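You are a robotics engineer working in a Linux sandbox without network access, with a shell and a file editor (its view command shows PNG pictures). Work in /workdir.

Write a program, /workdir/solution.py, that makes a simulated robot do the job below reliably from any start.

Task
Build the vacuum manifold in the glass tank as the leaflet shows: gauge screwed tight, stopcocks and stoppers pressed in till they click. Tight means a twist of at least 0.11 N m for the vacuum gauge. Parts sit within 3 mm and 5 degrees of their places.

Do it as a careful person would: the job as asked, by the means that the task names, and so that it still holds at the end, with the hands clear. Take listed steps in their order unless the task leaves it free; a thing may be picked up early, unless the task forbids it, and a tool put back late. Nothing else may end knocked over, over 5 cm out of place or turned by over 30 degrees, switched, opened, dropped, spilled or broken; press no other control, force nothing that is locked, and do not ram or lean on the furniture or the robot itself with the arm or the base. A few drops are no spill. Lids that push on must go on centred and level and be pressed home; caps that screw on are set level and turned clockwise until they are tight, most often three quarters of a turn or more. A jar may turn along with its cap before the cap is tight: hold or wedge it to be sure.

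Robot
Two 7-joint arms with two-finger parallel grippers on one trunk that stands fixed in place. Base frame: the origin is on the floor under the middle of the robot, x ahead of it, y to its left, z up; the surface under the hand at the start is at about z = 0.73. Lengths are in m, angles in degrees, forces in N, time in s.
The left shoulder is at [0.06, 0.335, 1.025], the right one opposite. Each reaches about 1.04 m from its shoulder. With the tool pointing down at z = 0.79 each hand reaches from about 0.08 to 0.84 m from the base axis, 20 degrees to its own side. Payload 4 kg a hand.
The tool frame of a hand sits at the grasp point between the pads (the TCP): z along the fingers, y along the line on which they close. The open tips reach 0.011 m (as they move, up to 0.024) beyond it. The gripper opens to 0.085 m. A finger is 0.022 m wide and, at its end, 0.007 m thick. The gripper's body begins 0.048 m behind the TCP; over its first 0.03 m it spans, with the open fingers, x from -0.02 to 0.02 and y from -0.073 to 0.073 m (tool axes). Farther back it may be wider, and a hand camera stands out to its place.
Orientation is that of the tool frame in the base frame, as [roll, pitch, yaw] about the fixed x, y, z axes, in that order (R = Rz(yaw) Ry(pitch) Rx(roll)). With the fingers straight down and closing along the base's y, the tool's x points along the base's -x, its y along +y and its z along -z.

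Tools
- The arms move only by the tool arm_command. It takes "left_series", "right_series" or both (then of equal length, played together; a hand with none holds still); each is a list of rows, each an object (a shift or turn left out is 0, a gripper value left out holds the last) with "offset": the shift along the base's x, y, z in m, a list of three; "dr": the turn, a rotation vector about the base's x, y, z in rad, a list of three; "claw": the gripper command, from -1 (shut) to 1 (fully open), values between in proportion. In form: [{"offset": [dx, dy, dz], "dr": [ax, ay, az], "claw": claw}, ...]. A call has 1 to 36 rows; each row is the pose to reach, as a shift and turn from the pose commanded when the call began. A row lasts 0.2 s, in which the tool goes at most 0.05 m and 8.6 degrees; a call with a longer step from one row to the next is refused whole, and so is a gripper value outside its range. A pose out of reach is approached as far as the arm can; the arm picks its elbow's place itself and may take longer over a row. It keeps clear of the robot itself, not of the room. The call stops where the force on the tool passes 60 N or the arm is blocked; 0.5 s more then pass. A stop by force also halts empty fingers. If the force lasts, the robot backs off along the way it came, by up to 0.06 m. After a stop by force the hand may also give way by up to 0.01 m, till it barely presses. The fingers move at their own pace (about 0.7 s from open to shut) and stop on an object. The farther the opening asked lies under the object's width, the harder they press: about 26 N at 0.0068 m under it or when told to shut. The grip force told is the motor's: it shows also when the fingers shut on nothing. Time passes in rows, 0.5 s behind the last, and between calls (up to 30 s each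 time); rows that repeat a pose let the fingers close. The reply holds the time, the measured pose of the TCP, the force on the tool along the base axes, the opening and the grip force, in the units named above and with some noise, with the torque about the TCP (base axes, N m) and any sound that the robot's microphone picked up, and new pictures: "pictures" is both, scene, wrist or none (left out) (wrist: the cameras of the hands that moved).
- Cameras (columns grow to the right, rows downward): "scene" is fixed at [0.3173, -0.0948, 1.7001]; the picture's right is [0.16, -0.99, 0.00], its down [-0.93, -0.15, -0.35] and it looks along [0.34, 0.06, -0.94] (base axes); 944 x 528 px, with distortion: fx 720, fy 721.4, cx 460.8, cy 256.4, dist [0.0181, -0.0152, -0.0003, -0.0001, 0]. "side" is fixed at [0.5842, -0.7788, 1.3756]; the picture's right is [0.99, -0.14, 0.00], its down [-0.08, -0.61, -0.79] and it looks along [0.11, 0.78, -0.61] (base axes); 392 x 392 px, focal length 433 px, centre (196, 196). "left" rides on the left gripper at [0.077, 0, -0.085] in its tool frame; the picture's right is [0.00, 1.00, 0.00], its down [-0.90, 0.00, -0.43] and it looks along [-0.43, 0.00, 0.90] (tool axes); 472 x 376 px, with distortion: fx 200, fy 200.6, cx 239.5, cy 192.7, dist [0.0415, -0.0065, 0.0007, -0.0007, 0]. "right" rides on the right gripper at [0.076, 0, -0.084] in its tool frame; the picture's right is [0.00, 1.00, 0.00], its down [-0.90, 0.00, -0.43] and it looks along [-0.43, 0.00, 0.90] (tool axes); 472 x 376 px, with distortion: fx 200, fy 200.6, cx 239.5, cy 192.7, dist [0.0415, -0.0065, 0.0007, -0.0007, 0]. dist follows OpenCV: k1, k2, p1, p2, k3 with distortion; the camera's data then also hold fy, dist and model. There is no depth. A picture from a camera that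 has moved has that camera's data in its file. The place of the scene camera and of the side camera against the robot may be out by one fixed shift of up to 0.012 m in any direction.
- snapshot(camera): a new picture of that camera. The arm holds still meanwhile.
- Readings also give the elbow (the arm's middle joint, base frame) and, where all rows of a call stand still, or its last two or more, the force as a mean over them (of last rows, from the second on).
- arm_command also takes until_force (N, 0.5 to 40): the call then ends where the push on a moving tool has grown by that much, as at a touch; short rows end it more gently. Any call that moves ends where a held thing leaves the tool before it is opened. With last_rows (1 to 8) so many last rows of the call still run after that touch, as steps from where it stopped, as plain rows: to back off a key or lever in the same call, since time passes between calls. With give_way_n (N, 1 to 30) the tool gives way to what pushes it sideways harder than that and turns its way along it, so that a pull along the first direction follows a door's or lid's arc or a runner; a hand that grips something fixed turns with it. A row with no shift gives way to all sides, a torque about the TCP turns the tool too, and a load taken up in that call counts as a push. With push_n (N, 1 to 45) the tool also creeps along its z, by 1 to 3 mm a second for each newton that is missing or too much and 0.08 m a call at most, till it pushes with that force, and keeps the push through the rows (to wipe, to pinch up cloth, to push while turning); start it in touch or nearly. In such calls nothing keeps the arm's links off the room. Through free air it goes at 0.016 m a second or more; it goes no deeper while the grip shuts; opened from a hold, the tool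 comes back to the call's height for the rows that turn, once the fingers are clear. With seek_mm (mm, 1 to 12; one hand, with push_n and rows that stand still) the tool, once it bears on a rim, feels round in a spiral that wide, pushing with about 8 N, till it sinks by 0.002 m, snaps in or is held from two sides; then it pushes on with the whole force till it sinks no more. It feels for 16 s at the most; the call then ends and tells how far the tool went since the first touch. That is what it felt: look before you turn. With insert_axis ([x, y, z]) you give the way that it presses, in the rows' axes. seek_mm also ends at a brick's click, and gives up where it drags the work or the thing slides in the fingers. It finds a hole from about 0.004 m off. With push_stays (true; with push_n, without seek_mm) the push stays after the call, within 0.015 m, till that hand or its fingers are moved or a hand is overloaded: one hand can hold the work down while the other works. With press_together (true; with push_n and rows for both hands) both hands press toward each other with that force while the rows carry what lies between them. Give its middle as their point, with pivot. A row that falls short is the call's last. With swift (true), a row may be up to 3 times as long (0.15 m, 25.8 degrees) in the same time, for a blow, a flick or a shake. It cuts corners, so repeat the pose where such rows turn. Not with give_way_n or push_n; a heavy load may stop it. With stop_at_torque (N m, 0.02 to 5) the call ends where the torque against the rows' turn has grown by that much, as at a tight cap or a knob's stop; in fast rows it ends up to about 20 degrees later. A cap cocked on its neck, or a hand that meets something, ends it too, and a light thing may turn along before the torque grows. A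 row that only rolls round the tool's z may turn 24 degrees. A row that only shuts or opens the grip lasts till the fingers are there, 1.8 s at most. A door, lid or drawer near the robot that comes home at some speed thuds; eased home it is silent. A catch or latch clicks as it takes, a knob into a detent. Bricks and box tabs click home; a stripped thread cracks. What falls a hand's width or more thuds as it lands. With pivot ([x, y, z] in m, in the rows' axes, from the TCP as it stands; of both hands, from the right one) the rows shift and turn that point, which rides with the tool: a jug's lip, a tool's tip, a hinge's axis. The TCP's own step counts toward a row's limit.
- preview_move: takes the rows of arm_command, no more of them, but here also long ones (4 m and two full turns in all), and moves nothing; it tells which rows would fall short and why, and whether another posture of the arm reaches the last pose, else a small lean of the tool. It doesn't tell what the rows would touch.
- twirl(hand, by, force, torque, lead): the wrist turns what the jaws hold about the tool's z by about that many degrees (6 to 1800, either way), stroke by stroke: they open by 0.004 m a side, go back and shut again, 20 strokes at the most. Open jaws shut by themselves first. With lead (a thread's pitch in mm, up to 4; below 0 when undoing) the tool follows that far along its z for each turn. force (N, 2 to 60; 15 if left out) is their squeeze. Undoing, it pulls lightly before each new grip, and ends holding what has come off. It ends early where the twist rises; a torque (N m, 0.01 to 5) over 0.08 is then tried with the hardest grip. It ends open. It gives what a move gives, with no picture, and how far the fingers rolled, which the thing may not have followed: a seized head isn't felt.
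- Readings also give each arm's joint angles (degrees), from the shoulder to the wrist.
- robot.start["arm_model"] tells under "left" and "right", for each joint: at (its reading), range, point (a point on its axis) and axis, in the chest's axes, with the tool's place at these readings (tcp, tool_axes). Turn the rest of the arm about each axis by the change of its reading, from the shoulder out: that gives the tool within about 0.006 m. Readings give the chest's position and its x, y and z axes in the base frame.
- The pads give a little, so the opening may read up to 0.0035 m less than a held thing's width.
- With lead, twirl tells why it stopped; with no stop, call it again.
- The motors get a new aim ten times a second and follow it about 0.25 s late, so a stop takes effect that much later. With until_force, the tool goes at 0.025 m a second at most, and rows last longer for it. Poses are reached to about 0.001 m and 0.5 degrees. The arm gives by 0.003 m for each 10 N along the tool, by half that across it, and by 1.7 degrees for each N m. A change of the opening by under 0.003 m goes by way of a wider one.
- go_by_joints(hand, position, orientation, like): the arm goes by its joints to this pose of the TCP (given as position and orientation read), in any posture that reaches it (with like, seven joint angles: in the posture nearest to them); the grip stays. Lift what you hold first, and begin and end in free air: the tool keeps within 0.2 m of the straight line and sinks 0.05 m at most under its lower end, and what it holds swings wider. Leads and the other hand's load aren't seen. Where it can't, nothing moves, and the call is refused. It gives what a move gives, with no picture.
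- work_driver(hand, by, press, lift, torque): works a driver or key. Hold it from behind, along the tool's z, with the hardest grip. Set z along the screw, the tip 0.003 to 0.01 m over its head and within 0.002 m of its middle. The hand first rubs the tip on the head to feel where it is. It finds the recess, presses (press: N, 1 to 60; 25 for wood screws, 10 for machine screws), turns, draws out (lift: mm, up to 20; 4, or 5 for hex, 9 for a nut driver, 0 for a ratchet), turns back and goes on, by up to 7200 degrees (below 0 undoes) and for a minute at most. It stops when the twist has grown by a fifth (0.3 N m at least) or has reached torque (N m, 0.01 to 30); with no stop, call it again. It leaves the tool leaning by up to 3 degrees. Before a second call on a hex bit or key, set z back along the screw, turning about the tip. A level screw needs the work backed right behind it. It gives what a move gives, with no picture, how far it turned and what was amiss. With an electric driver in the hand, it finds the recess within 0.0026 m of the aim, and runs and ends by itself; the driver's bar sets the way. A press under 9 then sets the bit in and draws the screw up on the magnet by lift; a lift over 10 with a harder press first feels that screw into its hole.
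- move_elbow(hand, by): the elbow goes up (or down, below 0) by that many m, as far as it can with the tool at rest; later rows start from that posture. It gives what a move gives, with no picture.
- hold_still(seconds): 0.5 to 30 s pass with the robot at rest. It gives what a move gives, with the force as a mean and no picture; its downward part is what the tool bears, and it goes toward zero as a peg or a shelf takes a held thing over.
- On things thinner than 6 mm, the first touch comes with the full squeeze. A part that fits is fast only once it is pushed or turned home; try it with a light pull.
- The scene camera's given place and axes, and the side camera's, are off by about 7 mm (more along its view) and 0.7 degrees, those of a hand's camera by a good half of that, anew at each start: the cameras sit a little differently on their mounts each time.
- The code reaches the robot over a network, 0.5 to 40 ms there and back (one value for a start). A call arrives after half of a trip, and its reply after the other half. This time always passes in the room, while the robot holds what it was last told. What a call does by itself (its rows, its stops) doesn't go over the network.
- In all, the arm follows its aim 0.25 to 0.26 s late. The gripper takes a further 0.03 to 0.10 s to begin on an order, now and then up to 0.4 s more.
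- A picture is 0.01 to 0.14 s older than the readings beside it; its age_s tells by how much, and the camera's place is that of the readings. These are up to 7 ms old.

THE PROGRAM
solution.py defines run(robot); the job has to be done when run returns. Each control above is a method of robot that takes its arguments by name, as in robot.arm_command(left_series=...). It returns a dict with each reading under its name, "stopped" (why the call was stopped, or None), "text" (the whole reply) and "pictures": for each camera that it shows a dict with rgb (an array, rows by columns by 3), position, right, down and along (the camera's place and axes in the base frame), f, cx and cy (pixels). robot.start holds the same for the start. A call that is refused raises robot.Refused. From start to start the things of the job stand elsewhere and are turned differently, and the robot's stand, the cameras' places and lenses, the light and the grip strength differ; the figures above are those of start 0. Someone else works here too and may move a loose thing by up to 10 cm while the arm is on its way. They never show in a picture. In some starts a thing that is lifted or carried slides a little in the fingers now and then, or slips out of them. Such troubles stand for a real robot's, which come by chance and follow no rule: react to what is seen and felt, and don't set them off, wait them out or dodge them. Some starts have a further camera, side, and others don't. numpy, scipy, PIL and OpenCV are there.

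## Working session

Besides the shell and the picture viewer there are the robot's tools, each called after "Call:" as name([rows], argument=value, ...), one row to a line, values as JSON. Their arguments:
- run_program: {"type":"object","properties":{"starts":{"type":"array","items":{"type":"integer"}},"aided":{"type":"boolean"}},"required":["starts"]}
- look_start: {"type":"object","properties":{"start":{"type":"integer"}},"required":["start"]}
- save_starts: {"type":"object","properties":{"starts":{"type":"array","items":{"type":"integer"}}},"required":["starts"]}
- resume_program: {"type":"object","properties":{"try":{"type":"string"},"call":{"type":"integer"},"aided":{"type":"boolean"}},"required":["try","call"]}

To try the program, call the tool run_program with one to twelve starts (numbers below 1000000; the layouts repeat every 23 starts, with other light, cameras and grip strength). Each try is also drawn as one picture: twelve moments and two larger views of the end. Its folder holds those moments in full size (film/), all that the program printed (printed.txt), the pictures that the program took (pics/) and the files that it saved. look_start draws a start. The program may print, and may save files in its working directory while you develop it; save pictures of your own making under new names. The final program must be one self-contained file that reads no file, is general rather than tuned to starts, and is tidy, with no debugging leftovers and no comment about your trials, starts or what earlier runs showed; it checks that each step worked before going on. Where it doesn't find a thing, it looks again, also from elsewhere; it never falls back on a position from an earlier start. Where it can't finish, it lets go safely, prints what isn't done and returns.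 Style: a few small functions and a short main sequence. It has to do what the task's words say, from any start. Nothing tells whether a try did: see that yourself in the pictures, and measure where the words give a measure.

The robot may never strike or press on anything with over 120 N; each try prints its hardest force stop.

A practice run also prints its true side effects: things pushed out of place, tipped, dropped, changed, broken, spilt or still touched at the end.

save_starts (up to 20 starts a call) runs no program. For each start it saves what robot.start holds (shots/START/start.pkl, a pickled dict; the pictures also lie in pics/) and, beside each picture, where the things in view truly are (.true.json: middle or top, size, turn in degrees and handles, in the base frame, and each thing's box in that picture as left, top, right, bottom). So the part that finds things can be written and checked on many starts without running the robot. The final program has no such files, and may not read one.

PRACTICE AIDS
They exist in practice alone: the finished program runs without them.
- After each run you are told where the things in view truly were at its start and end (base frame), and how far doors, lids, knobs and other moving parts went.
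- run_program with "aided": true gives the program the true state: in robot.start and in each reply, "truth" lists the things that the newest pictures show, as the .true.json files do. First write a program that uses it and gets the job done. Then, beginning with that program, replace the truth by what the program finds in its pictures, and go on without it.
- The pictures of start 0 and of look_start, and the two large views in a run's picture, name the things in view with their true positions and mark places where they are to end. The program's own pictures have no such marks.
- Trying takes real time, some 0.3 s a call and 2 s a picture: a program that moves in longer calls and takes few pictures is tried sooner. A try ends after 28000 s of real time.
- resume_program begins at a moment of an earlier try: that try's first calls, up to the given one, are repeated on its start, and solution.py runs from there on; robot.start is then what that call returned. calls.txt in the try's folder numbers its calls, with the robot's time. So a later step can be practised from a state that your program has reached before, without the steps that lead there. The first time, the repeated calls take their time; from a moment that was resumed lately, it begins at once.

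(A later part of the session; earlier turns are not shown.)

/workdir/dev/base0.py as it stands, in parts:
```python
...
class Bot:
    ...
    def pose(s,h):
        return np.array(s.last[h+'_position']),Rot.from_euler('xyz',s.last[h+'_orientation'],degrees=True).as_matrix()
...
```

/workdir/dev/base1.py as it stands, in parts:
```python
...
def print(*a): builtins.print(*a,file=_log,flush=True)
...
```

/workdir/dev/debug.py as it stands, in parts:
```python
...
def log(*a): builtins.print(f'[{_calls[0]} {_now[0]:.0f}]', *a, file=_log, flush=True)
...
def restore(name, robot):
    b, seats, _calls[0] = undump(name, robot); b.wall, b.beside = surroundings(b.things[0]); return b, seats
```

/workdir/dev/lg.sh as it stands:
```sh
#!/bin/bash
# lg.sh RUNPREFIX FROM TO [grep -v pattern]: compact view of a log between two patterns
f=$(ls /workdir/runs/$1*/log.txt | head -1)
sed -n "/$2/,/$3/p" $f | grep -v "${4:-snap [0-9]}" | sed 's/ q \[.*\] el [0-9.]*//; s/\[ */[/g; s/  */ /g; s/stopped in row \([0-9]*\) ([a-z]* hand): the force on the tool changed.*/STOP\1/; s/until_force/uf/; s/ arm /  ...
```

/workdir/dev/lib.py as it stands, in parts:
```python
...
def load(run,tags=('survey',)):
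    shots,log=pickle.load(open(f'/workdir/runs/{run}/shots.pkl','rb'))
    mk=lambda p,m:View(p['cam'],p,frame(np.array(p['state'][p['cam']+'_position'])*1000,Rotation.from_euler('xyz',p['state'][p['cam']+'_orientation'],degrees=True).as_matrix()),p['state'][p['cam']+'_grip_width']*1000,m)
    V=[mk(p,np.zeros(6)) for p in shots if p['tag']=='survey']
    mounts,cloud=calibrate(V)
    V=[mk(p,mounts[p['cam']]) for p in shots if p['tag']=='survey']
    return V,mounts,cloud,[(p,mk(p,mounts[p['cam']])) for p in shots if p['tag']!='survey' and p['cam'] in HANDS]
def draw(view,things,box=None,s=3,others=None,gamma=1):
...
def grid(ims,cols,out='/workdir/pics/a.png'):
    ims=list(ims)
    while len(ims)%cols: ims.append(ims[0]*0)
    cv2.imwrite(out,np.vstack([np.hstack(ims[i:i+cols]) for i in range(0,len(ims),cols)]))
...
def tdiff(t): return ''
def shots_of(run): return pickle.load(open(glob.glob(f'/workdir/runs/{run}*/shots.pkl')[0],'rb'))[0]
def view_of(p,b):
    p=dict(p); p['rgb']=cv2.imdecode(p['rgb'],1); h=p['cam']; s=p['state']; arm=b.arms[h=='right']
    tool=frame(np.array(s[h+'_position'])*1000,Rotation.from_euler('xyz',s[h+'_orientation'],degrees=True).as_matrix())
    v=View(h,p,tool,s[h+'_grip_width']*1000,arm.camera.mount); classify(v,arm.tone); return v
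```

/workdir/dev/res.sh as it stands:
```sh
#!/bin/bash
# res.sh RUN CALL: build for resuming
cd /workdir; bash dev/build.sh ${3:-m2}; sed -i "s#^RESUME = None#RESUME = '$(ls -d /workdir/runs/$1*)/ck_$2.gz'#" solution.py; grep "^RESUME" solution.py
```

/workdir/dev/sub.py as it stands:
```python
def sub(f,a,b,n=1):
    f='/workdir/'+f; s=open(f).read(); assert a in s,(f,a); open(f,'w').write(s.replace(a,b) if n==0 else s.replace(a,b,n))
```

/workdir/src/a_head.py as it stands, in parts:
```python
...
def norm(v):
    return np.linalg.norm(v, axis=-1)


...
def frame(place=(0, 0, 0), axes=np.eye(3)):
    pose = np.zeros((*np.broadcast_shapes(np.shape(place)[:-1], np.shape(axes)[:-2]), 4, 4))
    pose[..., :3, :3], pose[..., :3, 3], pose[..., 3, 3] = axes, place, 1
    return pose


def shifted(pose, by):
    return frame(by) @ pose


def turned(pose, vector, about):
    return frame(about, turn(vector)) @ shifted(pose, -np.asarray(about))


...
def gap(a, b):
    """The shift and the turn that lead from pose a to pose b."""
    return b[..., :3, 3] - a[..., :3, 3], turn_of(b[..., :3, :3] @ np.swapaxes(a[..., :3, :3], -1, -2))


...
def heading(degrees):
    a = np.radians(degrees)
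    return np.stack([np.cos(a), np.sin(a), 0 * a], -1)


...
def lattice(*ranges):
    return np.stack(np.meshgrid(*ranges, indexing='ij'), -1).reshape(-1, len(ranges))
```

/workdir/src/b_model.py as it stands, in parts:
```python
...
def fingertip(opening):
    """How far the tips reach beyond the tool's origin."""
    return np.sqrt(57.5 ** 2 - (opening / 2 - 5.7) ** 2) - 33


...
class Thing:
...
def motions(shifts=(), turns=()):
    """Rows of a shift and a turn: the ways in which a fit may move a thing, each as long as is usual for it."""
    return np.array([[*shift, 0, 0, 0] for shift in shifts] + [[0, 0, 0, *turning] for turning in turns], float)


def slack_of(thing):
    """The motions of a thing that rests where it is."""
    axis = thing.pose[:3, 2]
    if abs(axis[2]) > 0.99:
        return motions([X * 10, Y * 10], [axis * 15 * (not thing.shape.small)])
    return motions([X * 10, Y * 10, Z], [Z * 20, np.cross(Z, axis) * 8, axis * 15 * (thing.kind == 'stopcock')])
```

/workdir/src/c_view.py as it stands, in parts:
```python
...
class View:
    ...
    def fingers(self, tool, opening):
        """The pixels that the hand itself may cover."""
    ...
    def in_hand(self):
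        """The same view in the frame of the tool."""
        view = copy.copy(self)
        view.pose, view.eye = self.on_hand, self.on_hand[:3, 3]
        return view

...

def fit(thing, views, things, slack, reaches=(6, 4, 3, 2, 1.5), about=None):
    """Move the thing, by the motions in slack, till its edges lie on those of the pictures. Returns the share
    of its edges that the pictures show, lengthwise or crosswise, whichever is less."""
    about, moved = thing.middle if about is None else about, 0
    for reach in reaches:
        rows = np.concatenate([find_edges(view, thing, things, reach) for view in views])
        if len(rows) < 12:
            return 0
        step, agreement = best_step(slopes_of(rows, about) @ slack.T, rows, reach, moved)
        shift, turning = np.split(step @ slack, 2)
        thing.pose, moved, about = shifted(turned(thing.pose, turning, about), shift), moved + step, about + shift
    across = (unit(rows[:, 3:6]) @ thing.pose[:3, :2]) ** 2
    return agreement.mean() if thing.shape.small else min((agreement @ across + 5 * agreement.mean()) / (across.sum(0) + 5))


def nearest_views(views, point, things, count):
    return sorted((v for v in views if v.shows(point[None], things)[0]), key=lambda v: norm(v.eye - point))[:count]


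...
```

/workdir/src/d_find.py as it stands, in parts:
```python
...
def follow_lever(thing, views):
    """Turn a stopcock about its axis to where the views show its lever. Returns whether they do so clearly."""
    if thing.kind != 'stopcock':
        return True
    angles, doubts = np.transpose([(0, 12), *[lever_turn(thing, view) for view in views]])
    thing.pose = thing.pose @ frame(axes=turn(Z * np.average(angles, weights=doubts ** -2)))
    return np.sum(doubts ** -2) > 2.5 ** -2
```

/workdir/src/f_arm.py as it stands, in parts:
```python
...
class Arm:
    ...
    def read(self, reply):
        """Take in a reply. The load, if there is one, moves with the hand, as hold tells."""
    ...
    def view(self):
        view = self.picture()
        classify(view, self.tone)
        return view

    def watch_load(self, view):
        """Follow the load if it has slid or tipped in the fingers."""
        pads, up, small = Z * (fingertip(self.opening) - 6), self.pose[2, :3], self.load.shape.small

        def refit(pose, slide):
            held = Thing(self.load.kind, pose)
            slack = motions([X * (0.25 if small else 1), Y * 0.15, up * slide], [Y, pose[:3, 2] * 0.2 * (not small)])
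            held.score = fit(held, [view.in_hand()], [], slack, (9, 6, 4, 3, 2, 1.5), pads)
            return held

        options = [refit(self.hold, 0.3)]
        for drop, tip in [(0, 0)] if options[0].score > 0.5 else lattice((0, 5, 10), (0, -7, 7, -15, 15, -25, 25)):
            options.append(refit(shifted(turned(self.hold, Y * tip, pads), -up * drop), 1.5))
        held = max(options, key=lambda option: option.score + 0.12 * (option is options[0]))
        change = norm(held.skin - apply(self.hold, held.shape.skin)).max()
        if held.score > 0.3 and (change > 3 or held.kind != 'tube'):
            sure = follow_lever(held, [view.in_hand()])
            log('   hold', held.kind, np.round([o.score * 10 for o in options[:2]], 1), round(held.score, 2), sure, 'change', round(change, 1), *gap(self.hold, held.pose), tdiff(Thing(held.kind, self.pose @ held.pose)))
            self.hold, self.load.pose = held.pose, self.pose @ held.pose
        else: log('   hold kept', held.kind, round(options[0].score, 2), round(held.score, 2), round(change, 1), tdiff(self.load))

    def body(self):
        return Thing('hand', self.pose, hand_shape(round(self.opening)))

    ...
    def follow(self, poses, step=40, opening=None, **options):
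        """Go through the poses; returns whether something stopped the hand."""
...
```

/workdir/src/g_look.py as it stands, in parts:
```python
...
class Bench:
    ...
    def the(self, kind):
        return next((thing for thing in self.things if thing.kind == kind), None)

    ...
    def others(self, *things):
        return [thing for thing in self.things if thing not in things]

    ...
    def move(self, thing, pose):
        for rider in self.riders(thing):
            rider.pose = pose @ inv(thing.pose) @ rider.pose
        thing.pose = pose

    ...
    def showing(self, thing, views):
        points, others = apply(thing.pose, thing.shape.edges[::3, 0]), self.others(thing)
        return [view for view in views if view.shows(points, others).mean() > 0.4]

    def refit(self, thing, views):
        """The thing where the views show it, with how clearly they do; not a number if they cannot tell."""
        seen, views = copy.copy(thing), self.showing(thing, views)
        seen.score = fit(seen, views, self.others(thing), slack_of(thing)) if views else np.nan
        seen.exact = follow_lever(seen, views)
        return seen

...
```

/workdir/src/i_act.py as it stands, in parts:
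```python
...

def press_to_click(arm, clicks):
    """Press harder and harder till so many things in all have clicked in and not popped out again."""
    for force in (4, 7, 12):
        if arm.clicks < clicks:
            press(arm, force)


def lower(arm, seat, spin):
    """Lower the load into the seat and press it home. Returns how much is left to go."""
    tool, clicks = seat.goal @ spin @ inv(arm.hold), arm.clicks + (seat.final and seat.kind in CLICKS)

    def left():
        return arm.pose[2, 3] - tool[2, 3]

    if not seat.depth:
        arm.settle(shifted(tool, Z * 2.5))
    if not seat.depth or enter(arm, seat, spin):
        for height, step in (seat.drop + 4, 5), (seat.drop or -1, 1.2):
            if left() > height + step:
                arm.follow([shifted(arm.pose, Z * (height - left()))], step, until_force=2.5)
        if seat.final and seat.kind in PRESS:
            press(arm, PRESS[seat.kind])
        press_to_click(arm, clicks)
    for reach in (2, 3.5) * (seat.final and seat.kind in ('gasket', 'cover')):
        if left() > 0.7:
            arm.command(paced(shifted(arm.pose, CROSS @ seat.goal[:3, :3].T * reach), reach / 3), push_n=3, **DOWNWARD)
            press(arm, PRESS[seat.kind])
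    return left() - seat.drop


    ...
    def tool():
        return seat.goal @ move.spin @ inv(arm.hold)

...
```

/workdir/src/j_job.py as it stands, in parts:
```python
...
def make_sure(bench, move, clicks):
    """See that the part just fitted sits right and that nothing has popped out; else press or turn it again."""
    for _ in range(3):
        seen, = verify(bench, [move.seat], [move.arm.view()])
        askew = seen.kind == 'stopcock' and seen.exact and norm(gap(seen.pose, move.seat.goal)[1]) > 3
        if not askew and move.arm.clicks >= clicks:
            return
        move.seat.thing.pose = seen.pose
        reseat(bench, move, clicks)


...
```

Call:
resume_program(try="028_start6", call=312, aided=true)

```text
start 6: the program ran to its end; ended at 978 s after 369 calls; force stops 0; side effects: none; picture: runs/030_start6/film.png
truly, at the start (base frame, m): manifold tank middle [0.655, 0.027, 0.778], turned -90.0 degrees; collecting rack middle [0.513, 0.238, 0.77], turned 176.0 degrees; tank gasket middle [0.482, 0.08, 0.735], turned -108.0 degrees; manifold cover middle [0.473, -0.267, 0.739], turned 104.0 degrees; collecting tube middle [0.654, 0.312, 0.771], turned -92.0 degrees; orange cartridge middle [0.766, 0.202, 0.765], turned -5.0 degrees; collecting tube middle [0.653, 0.276, 0.771], turned -92.0 degrees; green cartridge middle [0.549, 0.333, 0.765], turned -126.0 degrees; collecting tube middle [0.652, 0.24, 0.771], turned -92.0 degrees; purple cartridge middle [0.761, 0.126, 0.765], turned -153.0 degrees; collecting tube middle [0.65, 0.204, 0.771], turned -92.0 degrees; yellow cartridge middle [0.754, -0.038, 0.765], turned -92.0 degrees; vacuum gauge middle [0.75, -0.138, 0.75], turned 75.0 degrees; stopcock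 middle [0.572, -0.059, 0.746], turned -8.0 degrees; cartridge stopper middle [0.487, -0.132, 0.739], turned 58.0 degrees; stopcock middle [0.647, -0.285, 0.746], turned -26.0 degrees
truly, at the end (base frame, m): manifold tank middle [0.655, 0.027, 0.778], turned -90.0 degrees; collecting rack middle [0.655, 0.026, 0.782], turned -90.0 degrees; tank gasket middle [0.655, 0.026, 0.825], turned 90.0 degrees; manifold cover middle [0.655, 0.026, 0.835], turned -90.0 degrees; collecting tube middle [0.655, -0.047, 0.783], turned 89.0 degrees; orange cartridge middle [0.656, 0.099, 0.893], turned -49.0 degrees; green cartridge middle [0.655, 0.066, 0.893], turned -96.0 degrees; collecting tube middle [0.655, -0.014, 0.783], turned -150.0 degrees; purple cartridge middle [0.655, -0.014, 0.893], turned -169.0 degrees; yellow cartridge middle [0.654, -0.047, 0.893], turned -25.0 degrees; vacuum gauge middle [0.655, 0.026, 0.856], turned 91.0 degrees; stopcock middle [0.652, 0.066, 0.852], turned -90.0 degrees; cartridge stopper middle [0.656, 0.099, 0.931], turned 177.0 degrees; stopcock middle [0.652, -0.013, 0.852], turned -100.0 degrees; cartridge stopper middle [0.655, 0.066, 0.931], turned -113.0 degrees; stopcock middle [0.653, 0.099, 0.852], turned -88.0 degrees
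real 614
```

```bash
cd /workdir; cat > dev/sum.sh <<'E'
#!/bin/bash
# sum.sh RUN [pattern]
grep -E "${2:-TROUBLE|placed|left [-0-9]|Trace|MOVE|twist|heard: [^s]|Trouble|found|END}" runs/$1*/log.txt | sed 's/\[ */[/g; s/  */ /g; s/ q .*el [0-9.]*//; s/ tilt 0//' | cut -c1-${W:-130}
E
bash dev/lg.sh 030 "^.31" "CHECKP" "snap [0-9]" | cut -c1-130; bash dev/sum.sh 030 "TROUBLE|placed|left [-0-9]|Trace|heard: [^s]|Trouble|found|END|hold stopc" | tail -n +3
```

```text
[313 0] placed stopcock 0.6 True [0. -0.4 0. ] [0. 0. 13.] T[0.3 0.5 0.5] tilt 0 dyaw 0.1
[314 514] l 3 p [655.2 97.7 912.1] w 36.8 F [0.4, 0.1, -0.1] Mz 0.01
[315 514] seen * stopcock 0.82 was 0.8 [-0.2 -0.4 0. ] -1.9 T[0.5 0.8 0.5] tilt 0 dyaw 2.0
[316 515] l 3 p [653.6 96. 895.3] w 36.8 F [0.4, -0.2, -0.1] Mz 0.01
[317 516] l 2 p [653.4 97. 893.9] w 36.8 F [0.0, 0.8, 0.4] Mz -0.01
[318 517] l 2 p [655. 98.2 894.1] w 36.8 F [-0.1, -0.1, 0.1] Mz 0.0
[319 519] l 7 uf=4 p [654.3 98.6 870.3] w 36.8 F [0.1, 0.5, -0.1] Mz 0.03
[320 520] l 2 p [654.3 97.9 870.3] w 36.8 F [-0.2, -0.2, 0.6] Mz 0.0
[321 521] l 1 p [654.2 98.4 870.4] w 15.1 F [-0.6, 1.1, 1.3] Mz 0.02
[322 522] l 3 push_n=3 give_way_n=1 p [654.5 98.5 870.6] w 15.1 F [-1.1, 0.5, 5.0] Mz 0.01
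[323 523] l 1 p [654.5 98.6 868.4] w 36.9 F [0.6, -0.5, 0.0] Mz -0.01
[324 524] l 5 p [655.4 99.5 913.3] w 36.9 F [0.2, 0.2, 0.9] Mz -0.01
[325 524] placed stopcock 0.86 True [0.5 -0.5 0. ] [0. 0. 0.9] T[-0. 1. 0.5] tilt 0 dyaw 2.2
[325 524] CHECKPOINT 325
[326 524] MOVE stopcock [573. -56.5 746.5] 0 left 3.8 lean 0 open 36.5 36.5 to seat
[337 543] hold stopcock [6.7 6.7] 0.67 False change 0.2 [-0.1 -0. -0.1] [0. -0.1 0. ] T[-0.7 0.7 0.6] tilt 2 dyaw 0.1
[342 550] left -0.3 off [0.3 0.2] 1
[345 553] placed stopcock 0.84 True [0.1 -0.1 0. ] [0. 0. -1.3] T[-0.3 1. 0.5] dyaw 1.7
[360 573] hold stopcock [8.2 8.6] 0.82 False change 0.4 [-0.3 -0. -0.1] [-0. -0.4 -0. ] T[-0.2 0.2 -0.2] dyaw -1.7
[366 582] left 0.3 off [0.4 -0.2] 1
[369 585] placed stopcock 0.73 True [0.1 0.5 0. ] [0. 0. 0.4] T[0.6 0.2 0.5] dyaw -0.9
[384 601] hold stopcock [6.5 7.3] 0.65 False change 0.2 [-0.2 -0. -0.1] [0. -0.2 -0. ] T?
[390 610] left 0.0 off [0.6 -0.3] 2
[393 613] placed stopcock 0.81 True [-0. -0.5 0. ] [0. 0. 0.9] T?
[395 617] MOVE orange [766.1 201.8 765. ] 0 left 1.8 lean 8 open 41.4 41.4 to seat
[414 641] left 0.0 off [-0.8 0.9] 1
[417 644] placed orange 0.76 True [-0.1 0. 0. ] [0. 0. 0.] T[-0.6 1.5 0. ]
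[418 644] MOVE green [549.1 332.4 765. ] 0 left 1.0 lean 0 open 41.4 41.4 to seat
[441 674] left 0.1 off [0.2 0.6] 1
[444 676] placed green 0.69 True [-0.4 -0.1 0. ] [0. 0. 0.] T[0.3 1.5 0. ]
[445 676] MOVE purple [761.2 125.3 765. ] 0 left 2.6 lean 8 open 41.4 41.4 to seat
[463 700] left -0.0 off [-0.2 -0.3] 1
[466 703] placed purple 0.73 True [0. -0.4 0. ] [0. 0. 0.] T[-0.6 0.8 0. ]
[511 761] left -0.3 off [0.1 3.3] 2
[514 764] placed yellow 0.83 True [0.3 0.2 0. ] [0. 0. 0.] T[-0.1 1.2 0. ]
[516 771] MOVE stopper [487.6 -132.1 739.5] 0 left 2.6 lean 0 open 39.8 39.8 to seat
[538 802] l arm 6 push_n=4 give_way_n=1 p [654.2 100. 955.2] w 17.6 F [0.5, 0.7, 3.4] Mz 0.0 heard: pop
[540 806] left -1.8 off [0.3 -0.3] 1
[543 809] placed stopper 0.8 True [0.8 -0.9 0. ] [0. 0. 0.] T[-0.4 1.2 0.5]
[552 819] placed stopper 0.72 True [0.3 -0.9 0. ] [0. 0. 0.] T[0.2 1.2 0.5]
[553 819] MOVE stopper [566.6 96.5 739.5] 0 left 4.4 lean 8 open 39.8 39.8 to seat
[557 827] TROUBLE the stopper was not where it had been
[566 837] found stopper [531.3 185.9 739.5] 0 0.74 [-34.5 89. 0. ] T[0.7 1.1 -0.5]
[567 837] MOVE stopper [531.3 185.9 739.5] 0 left 2.3 lean 0 open 39.8 39.8 to seat
[587 872] l arm 6 push_n=7 give_way_n=1 p [655.7 68.3 955.7] w 18.1 F [-1.5, 0.1, 6.7] Mz -0.01 heard: pop
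[588 873] left -0.8 off [0.9 0.4] 2
[600 883] placed stopper 0.52 True [0.2 -1.2 0. ] [0. 0. 0.] T[-0.5 1.7 0.5]
[610 895] placed stopper 0.63 True [0.1 -1. 0. ] [0. 0. 0.] T[-0.4 1.5 0.5]
[636 928] r arm 6 push_n=7 give_way_n=1 p [650.9 -17.4 956.5] w 17.9 F [-1.3, -0.8, 5.9] Mz 0.01 heard: pop
[637 930] left -1.2 off [1.9 0.5] 2
[640 933] placed stopper 0.62 True [0.9 0.9 0. ] [0. 0. 0.] T?
[649 942] placed stopper 0.54 True [0.9 0.9 0. ] [0. 0. 0.] T?
[668 965] left 0.3 off [-1.6 0.7] 4
[671 967] placed stopper 0.62 True [-0.4 1.7 0. ] [0. 0. 0.] T?
[680 974] placed stopper 0.66 True [-0.2 -0.4 0. ] [0. 0. 0.] T[0.6 0.8 0.5]
[680 974] placed stopper 0.56 True [-0.4 -0.5 0. ] [0. 0. 0.] T[0. 1. 0.5]
[680 974] placed stopper 0.63 True [-0.7 0.7 0. ] [0. 0. 0.] T?
[680 974] placed stopper 0.57 True [-0.7 0. 0. ] [0. 0. 0.] T?
[681 978] END
```

```bash
cd /workdir; for r in "^.532 |^.552 " "^.579 |^.601 " "^.629 |^.649 " "^.662 |^.671 "; do W=150 bash dev/lg.sh 030 "${r%|*}" "${r#*|}" "snap [0-9]\|seen\|placed\| l [0-9]* p .* w 39\| r [0-9]* p .* w 39" | sed 's/give_way_n/gw/; s/ w [0-9.]* / /'; echo; done
```

```text
[532 794] l 2 p [653.6 101.4 964.1] F [-0.6, -0.1, -0.4] Mz 0.03
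[533 795] l 2 p [655.4 99.9 965.6] F [0.4, 0.3, 0.6] Mz 0.01
[534 796] l 2 p [654.2 100.2 966.9] F [0.1, -0.3, 0.0] Mz 0.0
[535 797] l 2 p [654.3 101. 964.5] F [-0.9, -1.1, -0.1] Mz -0.03
[536 799] l 7 uf=2.5 p [654.3 99.9 959.1] F [0.3, -0.2, 0.1] Mz -0.03
[536 799] dab 1 [0.6 -0.1 -4. ] [0.2 -0. -0.1]
[537 801] l 5 uf=2.5 p [654.2 100.2 956.7] F [-0.9, 0.9, -0.1] Mz -0.02
[538 802] l 6 push_n=4 gw=1 p [654.2 100. 955.2] F [0.5, 0.7, 3.4] Mz 0.0 heard: pop
[539 804] l 6 push_n=7 gw=1 p [654.4 100.1 955.1] F [-1.3, 1.2, 7.2] Mz 0.0
[540 806] l 6 push_n=12 gw=1 p [654.7 100.3 954.3] F [0.1, 0.6, 11.2] Mz -0.04 heard: snap
[540 806] left -1.8 off [0.3 -0.3] 1
[541 808] l 1 p [655.1 100.4 954. ] F [0.3, 0.8, -0.4] Mz 0.0
[542 809] l 5 p [652.6 100.5 991. ] F [0.1, -1.0, -0.6] Mz -0.03
[544 810] l 2 p [656.7 98.5 977.5] F [-0.7, 0.0, 0.6] Mz 0.02
[546 811] l 3 p [656.8 97.3 965.3] F [0.8, 0.3, -0.7] Mz 0.0
[547 813] l 4 uf=4 p [656.9 97.6 955.1] F [0.4, 0.1, 0.1] Mz -0.04
[548 814] l 1 p [656.9 97.5 955.3] F [0.1, 1.0, 0.7] Mz 0.04
[549 816] l 6 push_n=4 gw=1 p [656.8 97.5 955.3] F [-0.2, -0.6, 4.4] Mz -0.04 heard: snap
[550 817] l 1 p [656.8 97.5 955.3] F [-0.1, 0.1, 0.3] Mz 0.0
[551 819] l 5 p [656.8 97.8 996.2] F [0.1, 0.9, -0.7] Mz -0.05

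[579 861] l 4 p [656. 66.8 968.4] F [-0.1, -0.2, 1.2] Mz 0.0
[579 861] aim stopper [655.4 65.5 921. ] 2
[580 862] l 2 p [654. 68.1 964.3] F [-0.2, 0.0, -0.5] Mz -0.01
[581 862] l 2 p [655.7 66.5 964.3] F [0.2, -0.1, 0.6] Mz 0.0
[582 864] l 2 p [655.6 68.8 966.4] F [0.0, -0.7, 0.1] Mz 0.04
[583 864] l 2 p [655.8 67.5 965.3] F [1.2, 0.4, 0.1] Mz 0.03
[584 866] l 8 uf=2.5 p [655. 68.4 958.3] F [-0.5, -0.1, 0.1] Mz -0.01
[584 866] dab 0 [-0.8 -0.4 -4.3] [0.1 0.1 0. ]
[585 868] l 5 uf=2.5 p [655. 68.3 956.1] F [-0.2, -0.5, 1.1] Mz 0.01 STOP5
[586 870] l 6 push_n=4 gw=1 p [655.3 68.2 955.8] F [-0.8, 0.4, 2.9] Mz -0.02
[587 872] l 6 push_n=7 gw=1 p [655.7 68.3 955.7] F [-1.5, 0.1, 6.7] Mz -0.01 heard: pop
[588 873] l 6 push_n=12 gw=1 p [656.3 68. 954.8] F [-0.9, 0.8, 12.1] Mz -0.03 heard: snap
[588 873] left -0.8 off [0.9 0.4] 2
[589 875] l 1 p [656.2 68.6 955. ] F [0.4, 0.6, 0.3] Mz -0.02
[590 877] l 5 p [655.4 68.7 990. ] F [-0.4, 0.0, 0.5] Mz 0.03
[593 879] l 8 p [642.5 140.8 968.3] F [0.3, -0.1, 0.7] Mz 0.01
[596 882] l 8 p [623.6 112.7 988.4] F [0.5, 0.9, 0.0] Mz 0.01
[599 883] l 5 p [647.2 123.9 985.4] F [0.4, -0.6, -0.6] Mz 0.0
[601 885] l 6 p [656.5 63.8 977.4] F [-1.0, -0.3, -0.3] Mz 0.01

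[629 918] r 2 p [650.6 -17.1 966.3] F [-0.2, 0.9, -0.4] Mz 0.01
[630 919] r 2 p [650.8 -17.6 966.1] F [0.4, 0.4, 1.0] Mz 0.0
[631 920] r 2 p [649.2 -16.7 966. ] F [-0.1, 0.0, 0.4] Mz 0.0
[632 921] r 2 p [649.4 -17.5 967.4] F [-0.7, -0.7, 0.5] Mz 0.01
[633 923] r 9 uf=2.5 p [650.2 -17.4 960.1] F [-0.6, 0.1, -0.4] Mz 0.03
[633 923] dab 0 [0.5 0.1 -4. ] [-0.4 0.3 -0. ]
[634 925] r 5 uf=2.5 p [650.3 -17.4 957.5] F [-0.4, -0.8, 0.4] Mz -0.02 STOP5
[635 927] r 6 push_n=4 gw=1 p [650. -16.9 957.1] F [-1.4, 0.1, 4.2] Mz -0.02
[636 928] r 6 push_n=7 gw=1 p [650.9 -17.4 956.5] F [-1.3, -0.8, 5.9] Mz 0.01 heard: pop
[637 930] r 6 push_n=12 gw=1 p [651.8 -16.7 955.8] F [-0.4, 0.3, 11.0] Mz 0.03 heard: snap
[637 930] left -1.2 off [1.9 0.5] 2
[638 932] r 1 p [651.7 -16.7 955.8] F [0.4, 1.0, 0.7] Mz 0.01
[639 933] r 5 p [650.8 -16.8 989.5] F [-0.3, 0.1, 0.8] Mz 0.01
[641 934] r 2 p [652.4 -15.7 978.4] F [0.2, 0.6, 0.0] Mz 0.02
[643 935] r 2 p [651.9 -15.7 967.1] F [0.3, 1.0, -1.1] Mz -0.03
[644 936] r 4 uf=4 p [652.9 -15.4 957.3] F [-0.7, -0.9, 0.2] Mz 0.01
[645 938] r 1 p [653. -15.2 958.6] F [1.0, -0.1, -0.2] Mz 0.0
[646 939] r 6 push_n=4 gw=1 p [653.3 -15. 958.7] F [-1.1, -0.2, 4.3] Mz 0.05 heard: snap
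[647 941] r 1 p [653.1 -15.1 958.6] F [0.8, -0.6, -0.1] Mz 0.02
[648 942] r 5 p [652.6 -14.5 1001.3] F [-0.3, 0.3, 0.0] Mz -0.01

[662 956] r 3 p [809.3 -246.5 786.2] F [-0.7, -0.4, 0.2] Mz 0.0
[663 959] r 11 p [652.9 -51.6 993.1] F [-0.7, 0.3, 0.6] Mz -0.03
[664 959] hold stopper [5.9 5.9] 0.59 True change 0.0 [-0. 0. -0.] [0. 0. -0.] T?
[665 960] r 3 p [654.1 -55. 967.5] F [0.5, -0.3, 0.2] Mz 0.04
[665 960] aim stopper [654.7 -47.3 921. ] 3
[666 961] r 2 p [652.8 -53.6 965.1] F [0.6, 0.0, 0.0] Mz -0.02
[667 963] r 8 uf=2.5 p [651.9 -52.8 960.7] F [-0.2, -0.3, -0.8] Mz -0.01
[667 963] dab 0 [-0.6 -1.2 -2.3] [0. -0. 0.3]
[668 965] r 6 uf=2.5 p [651.4 -52.7 956.3] F [-0.3, -0.2, 0.2] Mz -0.05 heard: snap STOP6
[668 965] left 0.3 off [-1.6 0.7] 4
[669 966] r 1 p [651.5 -52.7 956.1] F [0.0, 0.2, 0.5] Mz 0.01
[670 967] r 5 p [651.8 -52.1 1002.4] F [0.0, -0.2, -0.3] Mz -0.01
```

```bash
cd /workdir; W=190 bash dev/sum.sh 030 "dab|hold [oygp]|seen \* cover|seek" | sed -n '8,50p'
```

```text
[408 633] seen * cover 1.0 was 0.71 [0.5 -0.4 0. ] -0.0 T[-0.1 0.5 0. ] dyaw 0.4
[413 639] dab 0 [-0.1 -1.7 -3.6] [0.1 0.4 0.2]
[429 659] hold green [7.7 7.8] 0.77 True change 0.8 [-0.8 0. -0. ] [0. -0.7 -0. ] T[0.1 1.3 -0.2] tilt 1
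[429 659] seen * cover 1.0 was 0.71 [-0.6 0.4 0. ] 0.0 T[0.5 0.1 0. ] dyaw 0.4
[431 660] hold green [5.6 5.7] 0.56 True change 0.2 [-0.2 -0. -0. ] [0. -0.1 0. ] T[-0.4 0.9 -0.2] tilt 1
[431 660] seen * cover 0.95 was 0.71 [0.4 -0.3 0. ] 0.1 T[0.1 0.4 0. ] dyaw 0.4
[437 668] dab 0 [0.3 0.1 -1.1] [0.1 0.1 0.3]
[440 672] dab 1 [-0.9 0.1 -3.9] [0.2 -0.2 -0.2]
[457 692] hold purple [5.5 5.4] 0.55 True change 0.4 [-0.4 0. -0.1] [0. -0.4 0. ] T[0. 1.2 0.1]
[457 692] seen * cover 1.0 was 0.71 [-0.3 -0. 0. ] 0.0 T[0.4 0.4 0. ] dyaw 0.3
[459 694] hold purple [5.7 5.7] 0.57 True change 0.3 [-0. 0. 0.1] [0. -0.2 0. ] T[-0.2 0.4 -0.5] tilt 1
[459 694] seen * cover 0.93 was 0.71 [0.2 -0. 0. ] -0.0 T[0.1 0.4 0. ] dyaw 0.4
[462 698] dab 0 [0.5 0.2 -3.9] [-0.1 0.1 0.1]
[483 726] hold yellow [4.1 4.4] 0.41 True change 0.1 [0.1 -0. -0. ] [0. 0.1 0. ] T[-0.1 -3.2 0.9] tilt 1
[483 726] seen * cover 0.98 was 0.71 [-0.1 1. 0. ] -0.0 T[0.2 -0.6 0. ] dyaw 0.4
[485 728] hold yellow [4.6 3.6] 0.46 True change 0.4 [-0.4 -0. -0.1] [0. -0.3 0. ] T[-0.5 -2.8 0.3]
[485 728] seen * cover 1.0 was 0.71 [-0.5 -1.1 0. ] 0.1 T[0.7 0.5 0. ] dyaw 0.3
[491 734] dab 0 [-0.3 0.3 0.1] [0.3 -0.1 0.3]
[494 737] dab 1 [-0.4 -0.3 -0. ] [-0.2 0.4 -0.1]
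[499 743] dab 2 [0.3 1.7 0.1] [-0.2 -0.1 -0.2]
[503 748] dab 3 [-0.6 0.2 0.1] [-0.3 -0.1 -0.2]
[505 750] dab 4 [-1. 0.1 0.1] [0.2 -0.1 -0.2]
[510 755] dab 5 [1.3 -0.1 0.2] [-0.3 -0.1 0.3]
[511 761] r arm 3 push_n=5 seek_mm=3 p [654. -47.8 935.3] w 18.5 F [-0.4, 0.5, 0.9] Mz -0.01 the right tool went since the first touch: [0.0004, 0.0043, -0.0102] stopped in row 3 (right hand
[531 794] dab 0 [0.2 1.2 -2. ] [0.2 -0. -0.1]
[536 799] dab 1 [0.6 -0.1 -4. ] [0.2 -0. -0.1]
[584 866] dab 0 [-0.8 -0.4 -4.3] [0.1 0.1 0. ]
[633 923] dab 0 [0.5 0.1 -4. ] [-0.4 0.3 -0. ]
[667 963] dab 0 [-0.6 -1.2 -2.3] [0. -0. 0.3]
```

```bash
cd /workdir; W=150 bash dev/lg.sh 030 "MOVE yellow" "^.484 " "xxx" | sed 's/ F \[.*//'; cd dev; cat > t34.py <<'E'
from lib import *
shots=shots_of('030'); b,seats=restore('/workdir/runs/030_start6/ck_466.gz',None); ims=[]
for i,p in enumerate(shots):
    if p['call'] in (429,457,473,483,485) or 470<p['call']<476:
        v=view_of(p,b); ims.append(draw(v,[],(180,120,300,290),2.6)); print(i,p['call'])
grid(ims,len(ims))
E
python3 t34.py
```

```text
[469 708] MOVE yellow [753.7 -38.9 765. ] 0 right 4.5 lean 16 open 41.4 41.4 to seat
[470 712] r 16 p [748.7 -39. 964.1] w 41.7
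[471 712] snap 28 right
[471 712] seen * yellow 0.46 was 0.61 [2.7 1.5 0. ] 0.0 T[-2.5 -0.6 0. ] tilt 0
[472 714] r 8 p [756.4 -40.3 841.5] w 41.7
[473 714] snap 29 right
[473 714] seen * yellow 0.42 was 0.61 [-0.2 -0.2 0. ] 0.0 T[-2.3 -0.5 0. ] tilt 0
[474 715] r 3 p [753. -38. 826.6] w 41.7
[475 716] r 2 p [752.9 -39.1 828.9] w 41.7
[476 718] r 7 uf=4 p [751.7 -41.1 807.9] w 41.7
[477 719] r 2 p [752.7 -38.9 808.4] w 41.7
[478 720] r 2 p [754.6 -39.4 810.1] w 41.7
[479 721] r 2 p [753. -39.6 807.5] w 41.7
[480 722] r 1 p [753.1 -39.6 807.7] w 18.9
[481 723] r 3 p [753.4 -40.8 826.7] w 18.9
[482 726] r 11 p [652.4 -50.6 1019.8] w 18.9
[483 726] snap 30 right
[483 726] hold yellow [4.1 4.4] 0.41 True change 0.1 [0.1 -0. -0. ] [0. 0.1 0. ] T[-0.1 -3.2 0.9] tilt 1
[483 726] seen * cover 0.98 was 0.71 [-0.1 1. 0. ] -0.0 T[0.2 -0.6 0. ] tilt 0 dyaw 0.4
[484 728] r 4 p [654.4 -50.7 974.3] w 18.9
20 429
25 457
28 471
29 473
30 483
31 485
```

View /workdir/pics/a.png

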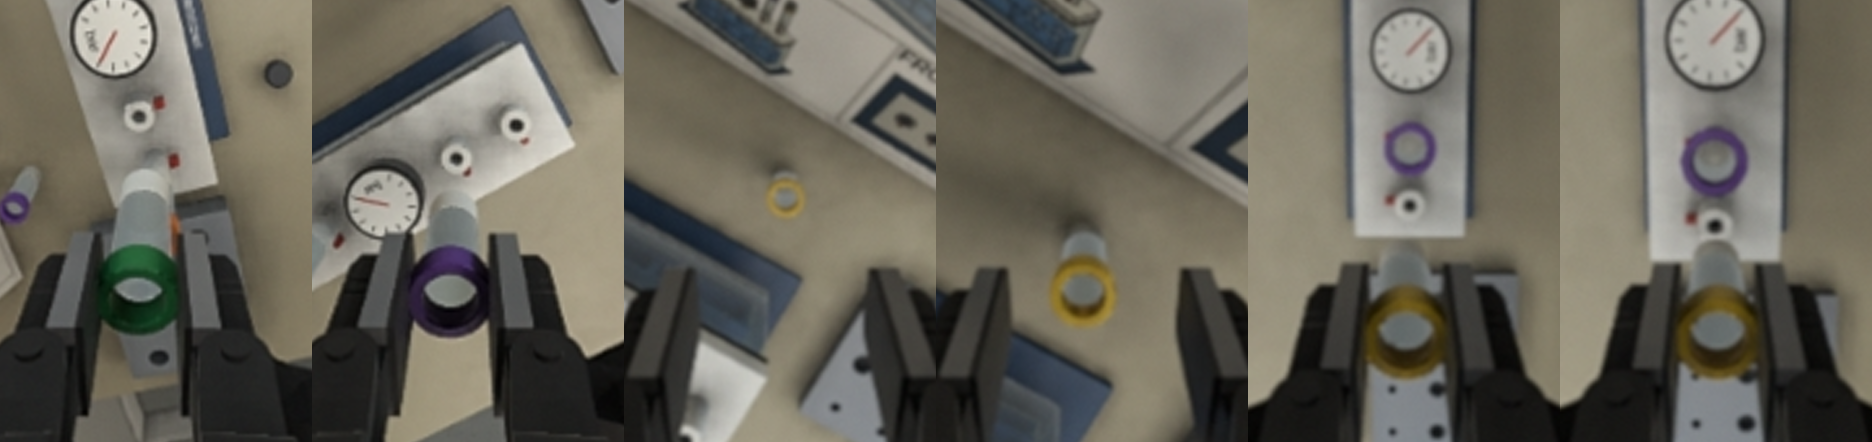

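```bash
cd /workdir/dev; python3 - <<'E'
from sub import sub
sub('src/c_view.py',"def fit(thing, views, things, slack, reaches=(6, 4, 3, 2, 1.5), about=None):","def fit(thing, views, things, slack, reaches=(4, 3, 2, 1.5), about=None):")
sub('src/c_view.py',"def nearest_views(","""def best_fit(thing, starts, views, things, about=None):
    \"\"\"A copy of the thing, fitted from the best of these pairs of a pose and a slack; a far move counts against one.\"\"\"
    options = [Thing(thing.kind, pose) for pose, _ in starts]
    for option, (_, slack) in zip(options, starts):
        option.score = fit(option, views, things, slack, about=about)
    return max(options, key=lambda option: option.score - 0.02 * min(norm(option.skin - thing.skin).max(), 6))


def nearest_views(""")
s=open('/workdir/src/f_arm.py').read()
a=s.index("    def watch_load"); b=s.index("    def body")
s=s[:a]+'''    def watch_load(self, view):
        """Follow the load if it has slid or tipped in the fingers."""
        held, views = Thing(self.load.kind, self.hold), [view.in_hand()]
        pads, up, long = Z * (fingertip(self.opening) - 6), self.pose[2, :3], not held.shape.small
        tight, loose = (motions([X * (0.3 + long), Y * 0.15, up * slide], [Y, self.hold[:3, 2] * 0.2 * long]) for slide in (0.3, 1.5))
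        starts = [(self.hold, tight), *[(shifted(self.hold, way * 3), loose) for way in (X, -X, -up)]]
        seen = best_fit(held, starts, views, [], pads)
        if seen.score < 0.55:
            starts += [(shifted(turned(self.hold, Y * tip, pads), -up * drop), loose)
                       for drop, tip in lattice((0, 4, 8, 12), (0, -5, 5, -10, 10, -17, 17, -25, 25))]
            seen = best_fit(held, starts, views, [], pads)
        if seen.score > 0.3 and (held.kind != 'tube' or norm(seen.skin - held.skin).max() > 3):
            follow_lever(seen, views)
            log('   hold', held.kind, round(seen.score, 2), 'change', round(norm(seen.skin - held.skin).max(), 1), *gap(self.hold, seen.pose), tdiff(Thing(held.kind, self.pose @ seen.pose)))
            self.hold, self.load.pose = seen.pose, self.pose @ seen.pose
        else: log('   hold kept', held.kind, round(seen.score, 2), tdiff(self.load))

'''+s[b:]
open('/workdir/src/f_arm.py','w').write(s)
sub('src/g_look.py',"""        seen, views = copy.copy(thing), self.showing(thing, views)
        seen.score = fit(seen, views, self.others(thing), slack_of(thing)) if views else np.nan
        seen.exact""","""        seen, views = Thing(thing.kind, thing.pose), self.showing(thing, views)
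        seen.score = np.nan
        if views:
            starts = [(shifted(thing.pose, way), slack_of(thing)) for way in (0 * Z, *3.5 * heading(np.arange(0, 360, 60)))]
            seen = best_fit(thing, starts, views, self.others(thing))
        seen.exact""")
sub('src/i_act.py','''def press_to_click(arm, clicks):
    """Press harder and harder till so many things in all have clicked in and not popped out again."""
    for force in (4, 7, 12):
''','''def press_to_click(arm, clicks):
    """Press till so many things in all have clicked in; on a cartridge only lightly, or its stopcock pops out."""
    for force in (4, 7, 12) if arm.load.kind == 'stopcock' else (3,):
''')
sub('src/i_act.py',"(seat.drop or -1, 1.2)","(seat.drop or -2, 1.2)")
sub('src/i_act.py',"""    press_to_click(arm, clicks)
    part.pose = move.seat.goal""","""    if arm.clicks < clicks:
        arm.follow([shifted(arm.pose, -Z * 2)], 1, until_force=2)
    press_to_click(arm, clicks)
    part.pose = move.seat.goal""")
sub('src/j_job.py',"""    for _ in range(3):
        seen, = verify""","""    for _ in range(5):
        seen, = verify""")
E
cat > t34.py <<'E'
from lib import *
import lib
shots=shots_of('030'); b,seats=restore('/workdir/runs/030_start6/ck_466.gz',None); y=b.the('yellow')
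for i in (28,29):
    t0=time.time(); s=b.refit(y,[view_of(shots[i],b)]); print(s.score,gap(y.pose,s.pose)[0],time.time()-t0)
lib.log=print
true=y.pose; y.pose=shifted(y.pose,[2.5,1.3,0]); arm=b.arms[1]
v=view_of(shots[30],b); arm.pose=v.tool; arm.opening=18.9; arm.load=y
g=frame((753.1,-39.6,807.7),view_of(shots[29],b).tool[:3,:3]); arm.hold=inv(g)@y.pose; arm.hold[1,3]=0; print(arm.hold[:3,3],(inv(g)@true)[:3,3])
t0=time.time(); arm.watch_load(v); print(time.time()-t0)
E
python3 t34.py; cd ..; bash dev/res.sh 030 514; grep CHECKP runs/030*/log.txt | tr '\n' ' '
```

```text
0.7468036822418669 [-0.42 -0.9   0.  ] 0.08513164520263672
0.6500158679485321 [ 0.05 -0.23  0.  ] 0.07618355751037598
[-17.84   0.    75.72] [-20.55  -0.41  74.94]
   hold yellow 0.41 change 0.5 [ 0.02 -0.03 -0.53] [-0.   -0.07 -0.  ] 
0.14762163162231445
1907 solution.py
RESUME = '/workdir/runs/030_start6/ck_514.gz'
[325 524] CHECKPOINT 325 [345 553] CHECKPOINT 345 [369 585] CHECKPOINT 369 [393 613] CHECKPOINT 393 [417 644] CHECKPOINT 417 [444 676] CHECKPOINT 444 [466 703] CHECKPOINT 466 [514 764] CHECKPOINT 514 [552 819] CHECKPOINT 552 [566 837] CHECKPOINT 566 [610 895] CHECKPOINT 610 [649 942] CHECKPOINT 649 
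```

```bash
cd /workdir; ls; wc -l src/*.py dev/*.py dev/*.sh; ls runs | tail -15
```

```text
__pycache__
dev
pics
runs
shots
solution.py
src
start0
    90 src/a_head.py
   270 src/b_model.py
   194 src/c_view.py
   234 src/d_find.py
    78 src/e_room.py
   192 src/f_arm.py
   201 src/g_look.py
   135 src/h_plan.py
   225 src/i_act.py
   210 src/j_job.py
    32 dev/aid.py
    36 dev/base0.py
    46 dev/base1.py
    46 dev/c1.py
    58 dev/debug.py
    22 dev/e1.py
    44 dev/e2.py
    17 dev/e3.py
    39 dev/e4.py
    53 dev/e5.py
    28 dev/e6.py
    21 dev/e7.py
    19 dev/e8.py
    23 dev/e9.py
    19 dev/k1.py
    65 dev/lib.py
     8 dev/m1.py
    20 dev/m2.py
    13 dev/mosaic.py
  1029 dev/old_survey_solution.py
    23 dev/p1.py
    18 dev/p2.py
     2 dev/sub.py
     6 dev/t1.py
    31 dev/t10.py
    32 dev/t11.py
    23 dev/t12.py
     8 dev/t13.py
    24 dev/t14.py
    21 dev/t15.py
    34 dev/t16.py
     7 dev/t17.py
    22 dev/t18.py
    13 dev/t19.py
    28 dev/t2.py
    10 dev/t20.py
    10 dev/t21.py
    11 dev/t22.py
    13 dev/t23.py
    11 dev/t24.py
    15 dev/t25.py
    18 dev/t26.py
    14 dev/t27.py
    27 dev/t3.py
    17 dev/t30.py
    11 dev/t31.py
    26 dev/t32.py
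    32 dev/t33.py
    10 dev/t34.py
     8 dev/t4.py
    13 dev/t5.py
    33 dev/t6.py
    31 dev/t7.py
     7 dev/t8.py
    11 dev/t9.py
     7 dev/tr.py
    10 dev/v.py
    60 dev/vis0.py
     2 dev/build.sh
     2 dev/det.sh
     4 dev/lg.sh
     3 dev/res.sh
     3 dev/sum.sh
     2 dev/two.sh
  4180 total
021_start15
021_start16
021_start17
021_start18
021_start19
021_start22
022_start6
023_start6
024_start6
025_start6
026_start6
027_start6
028_start6
029_start6
030_start6
```

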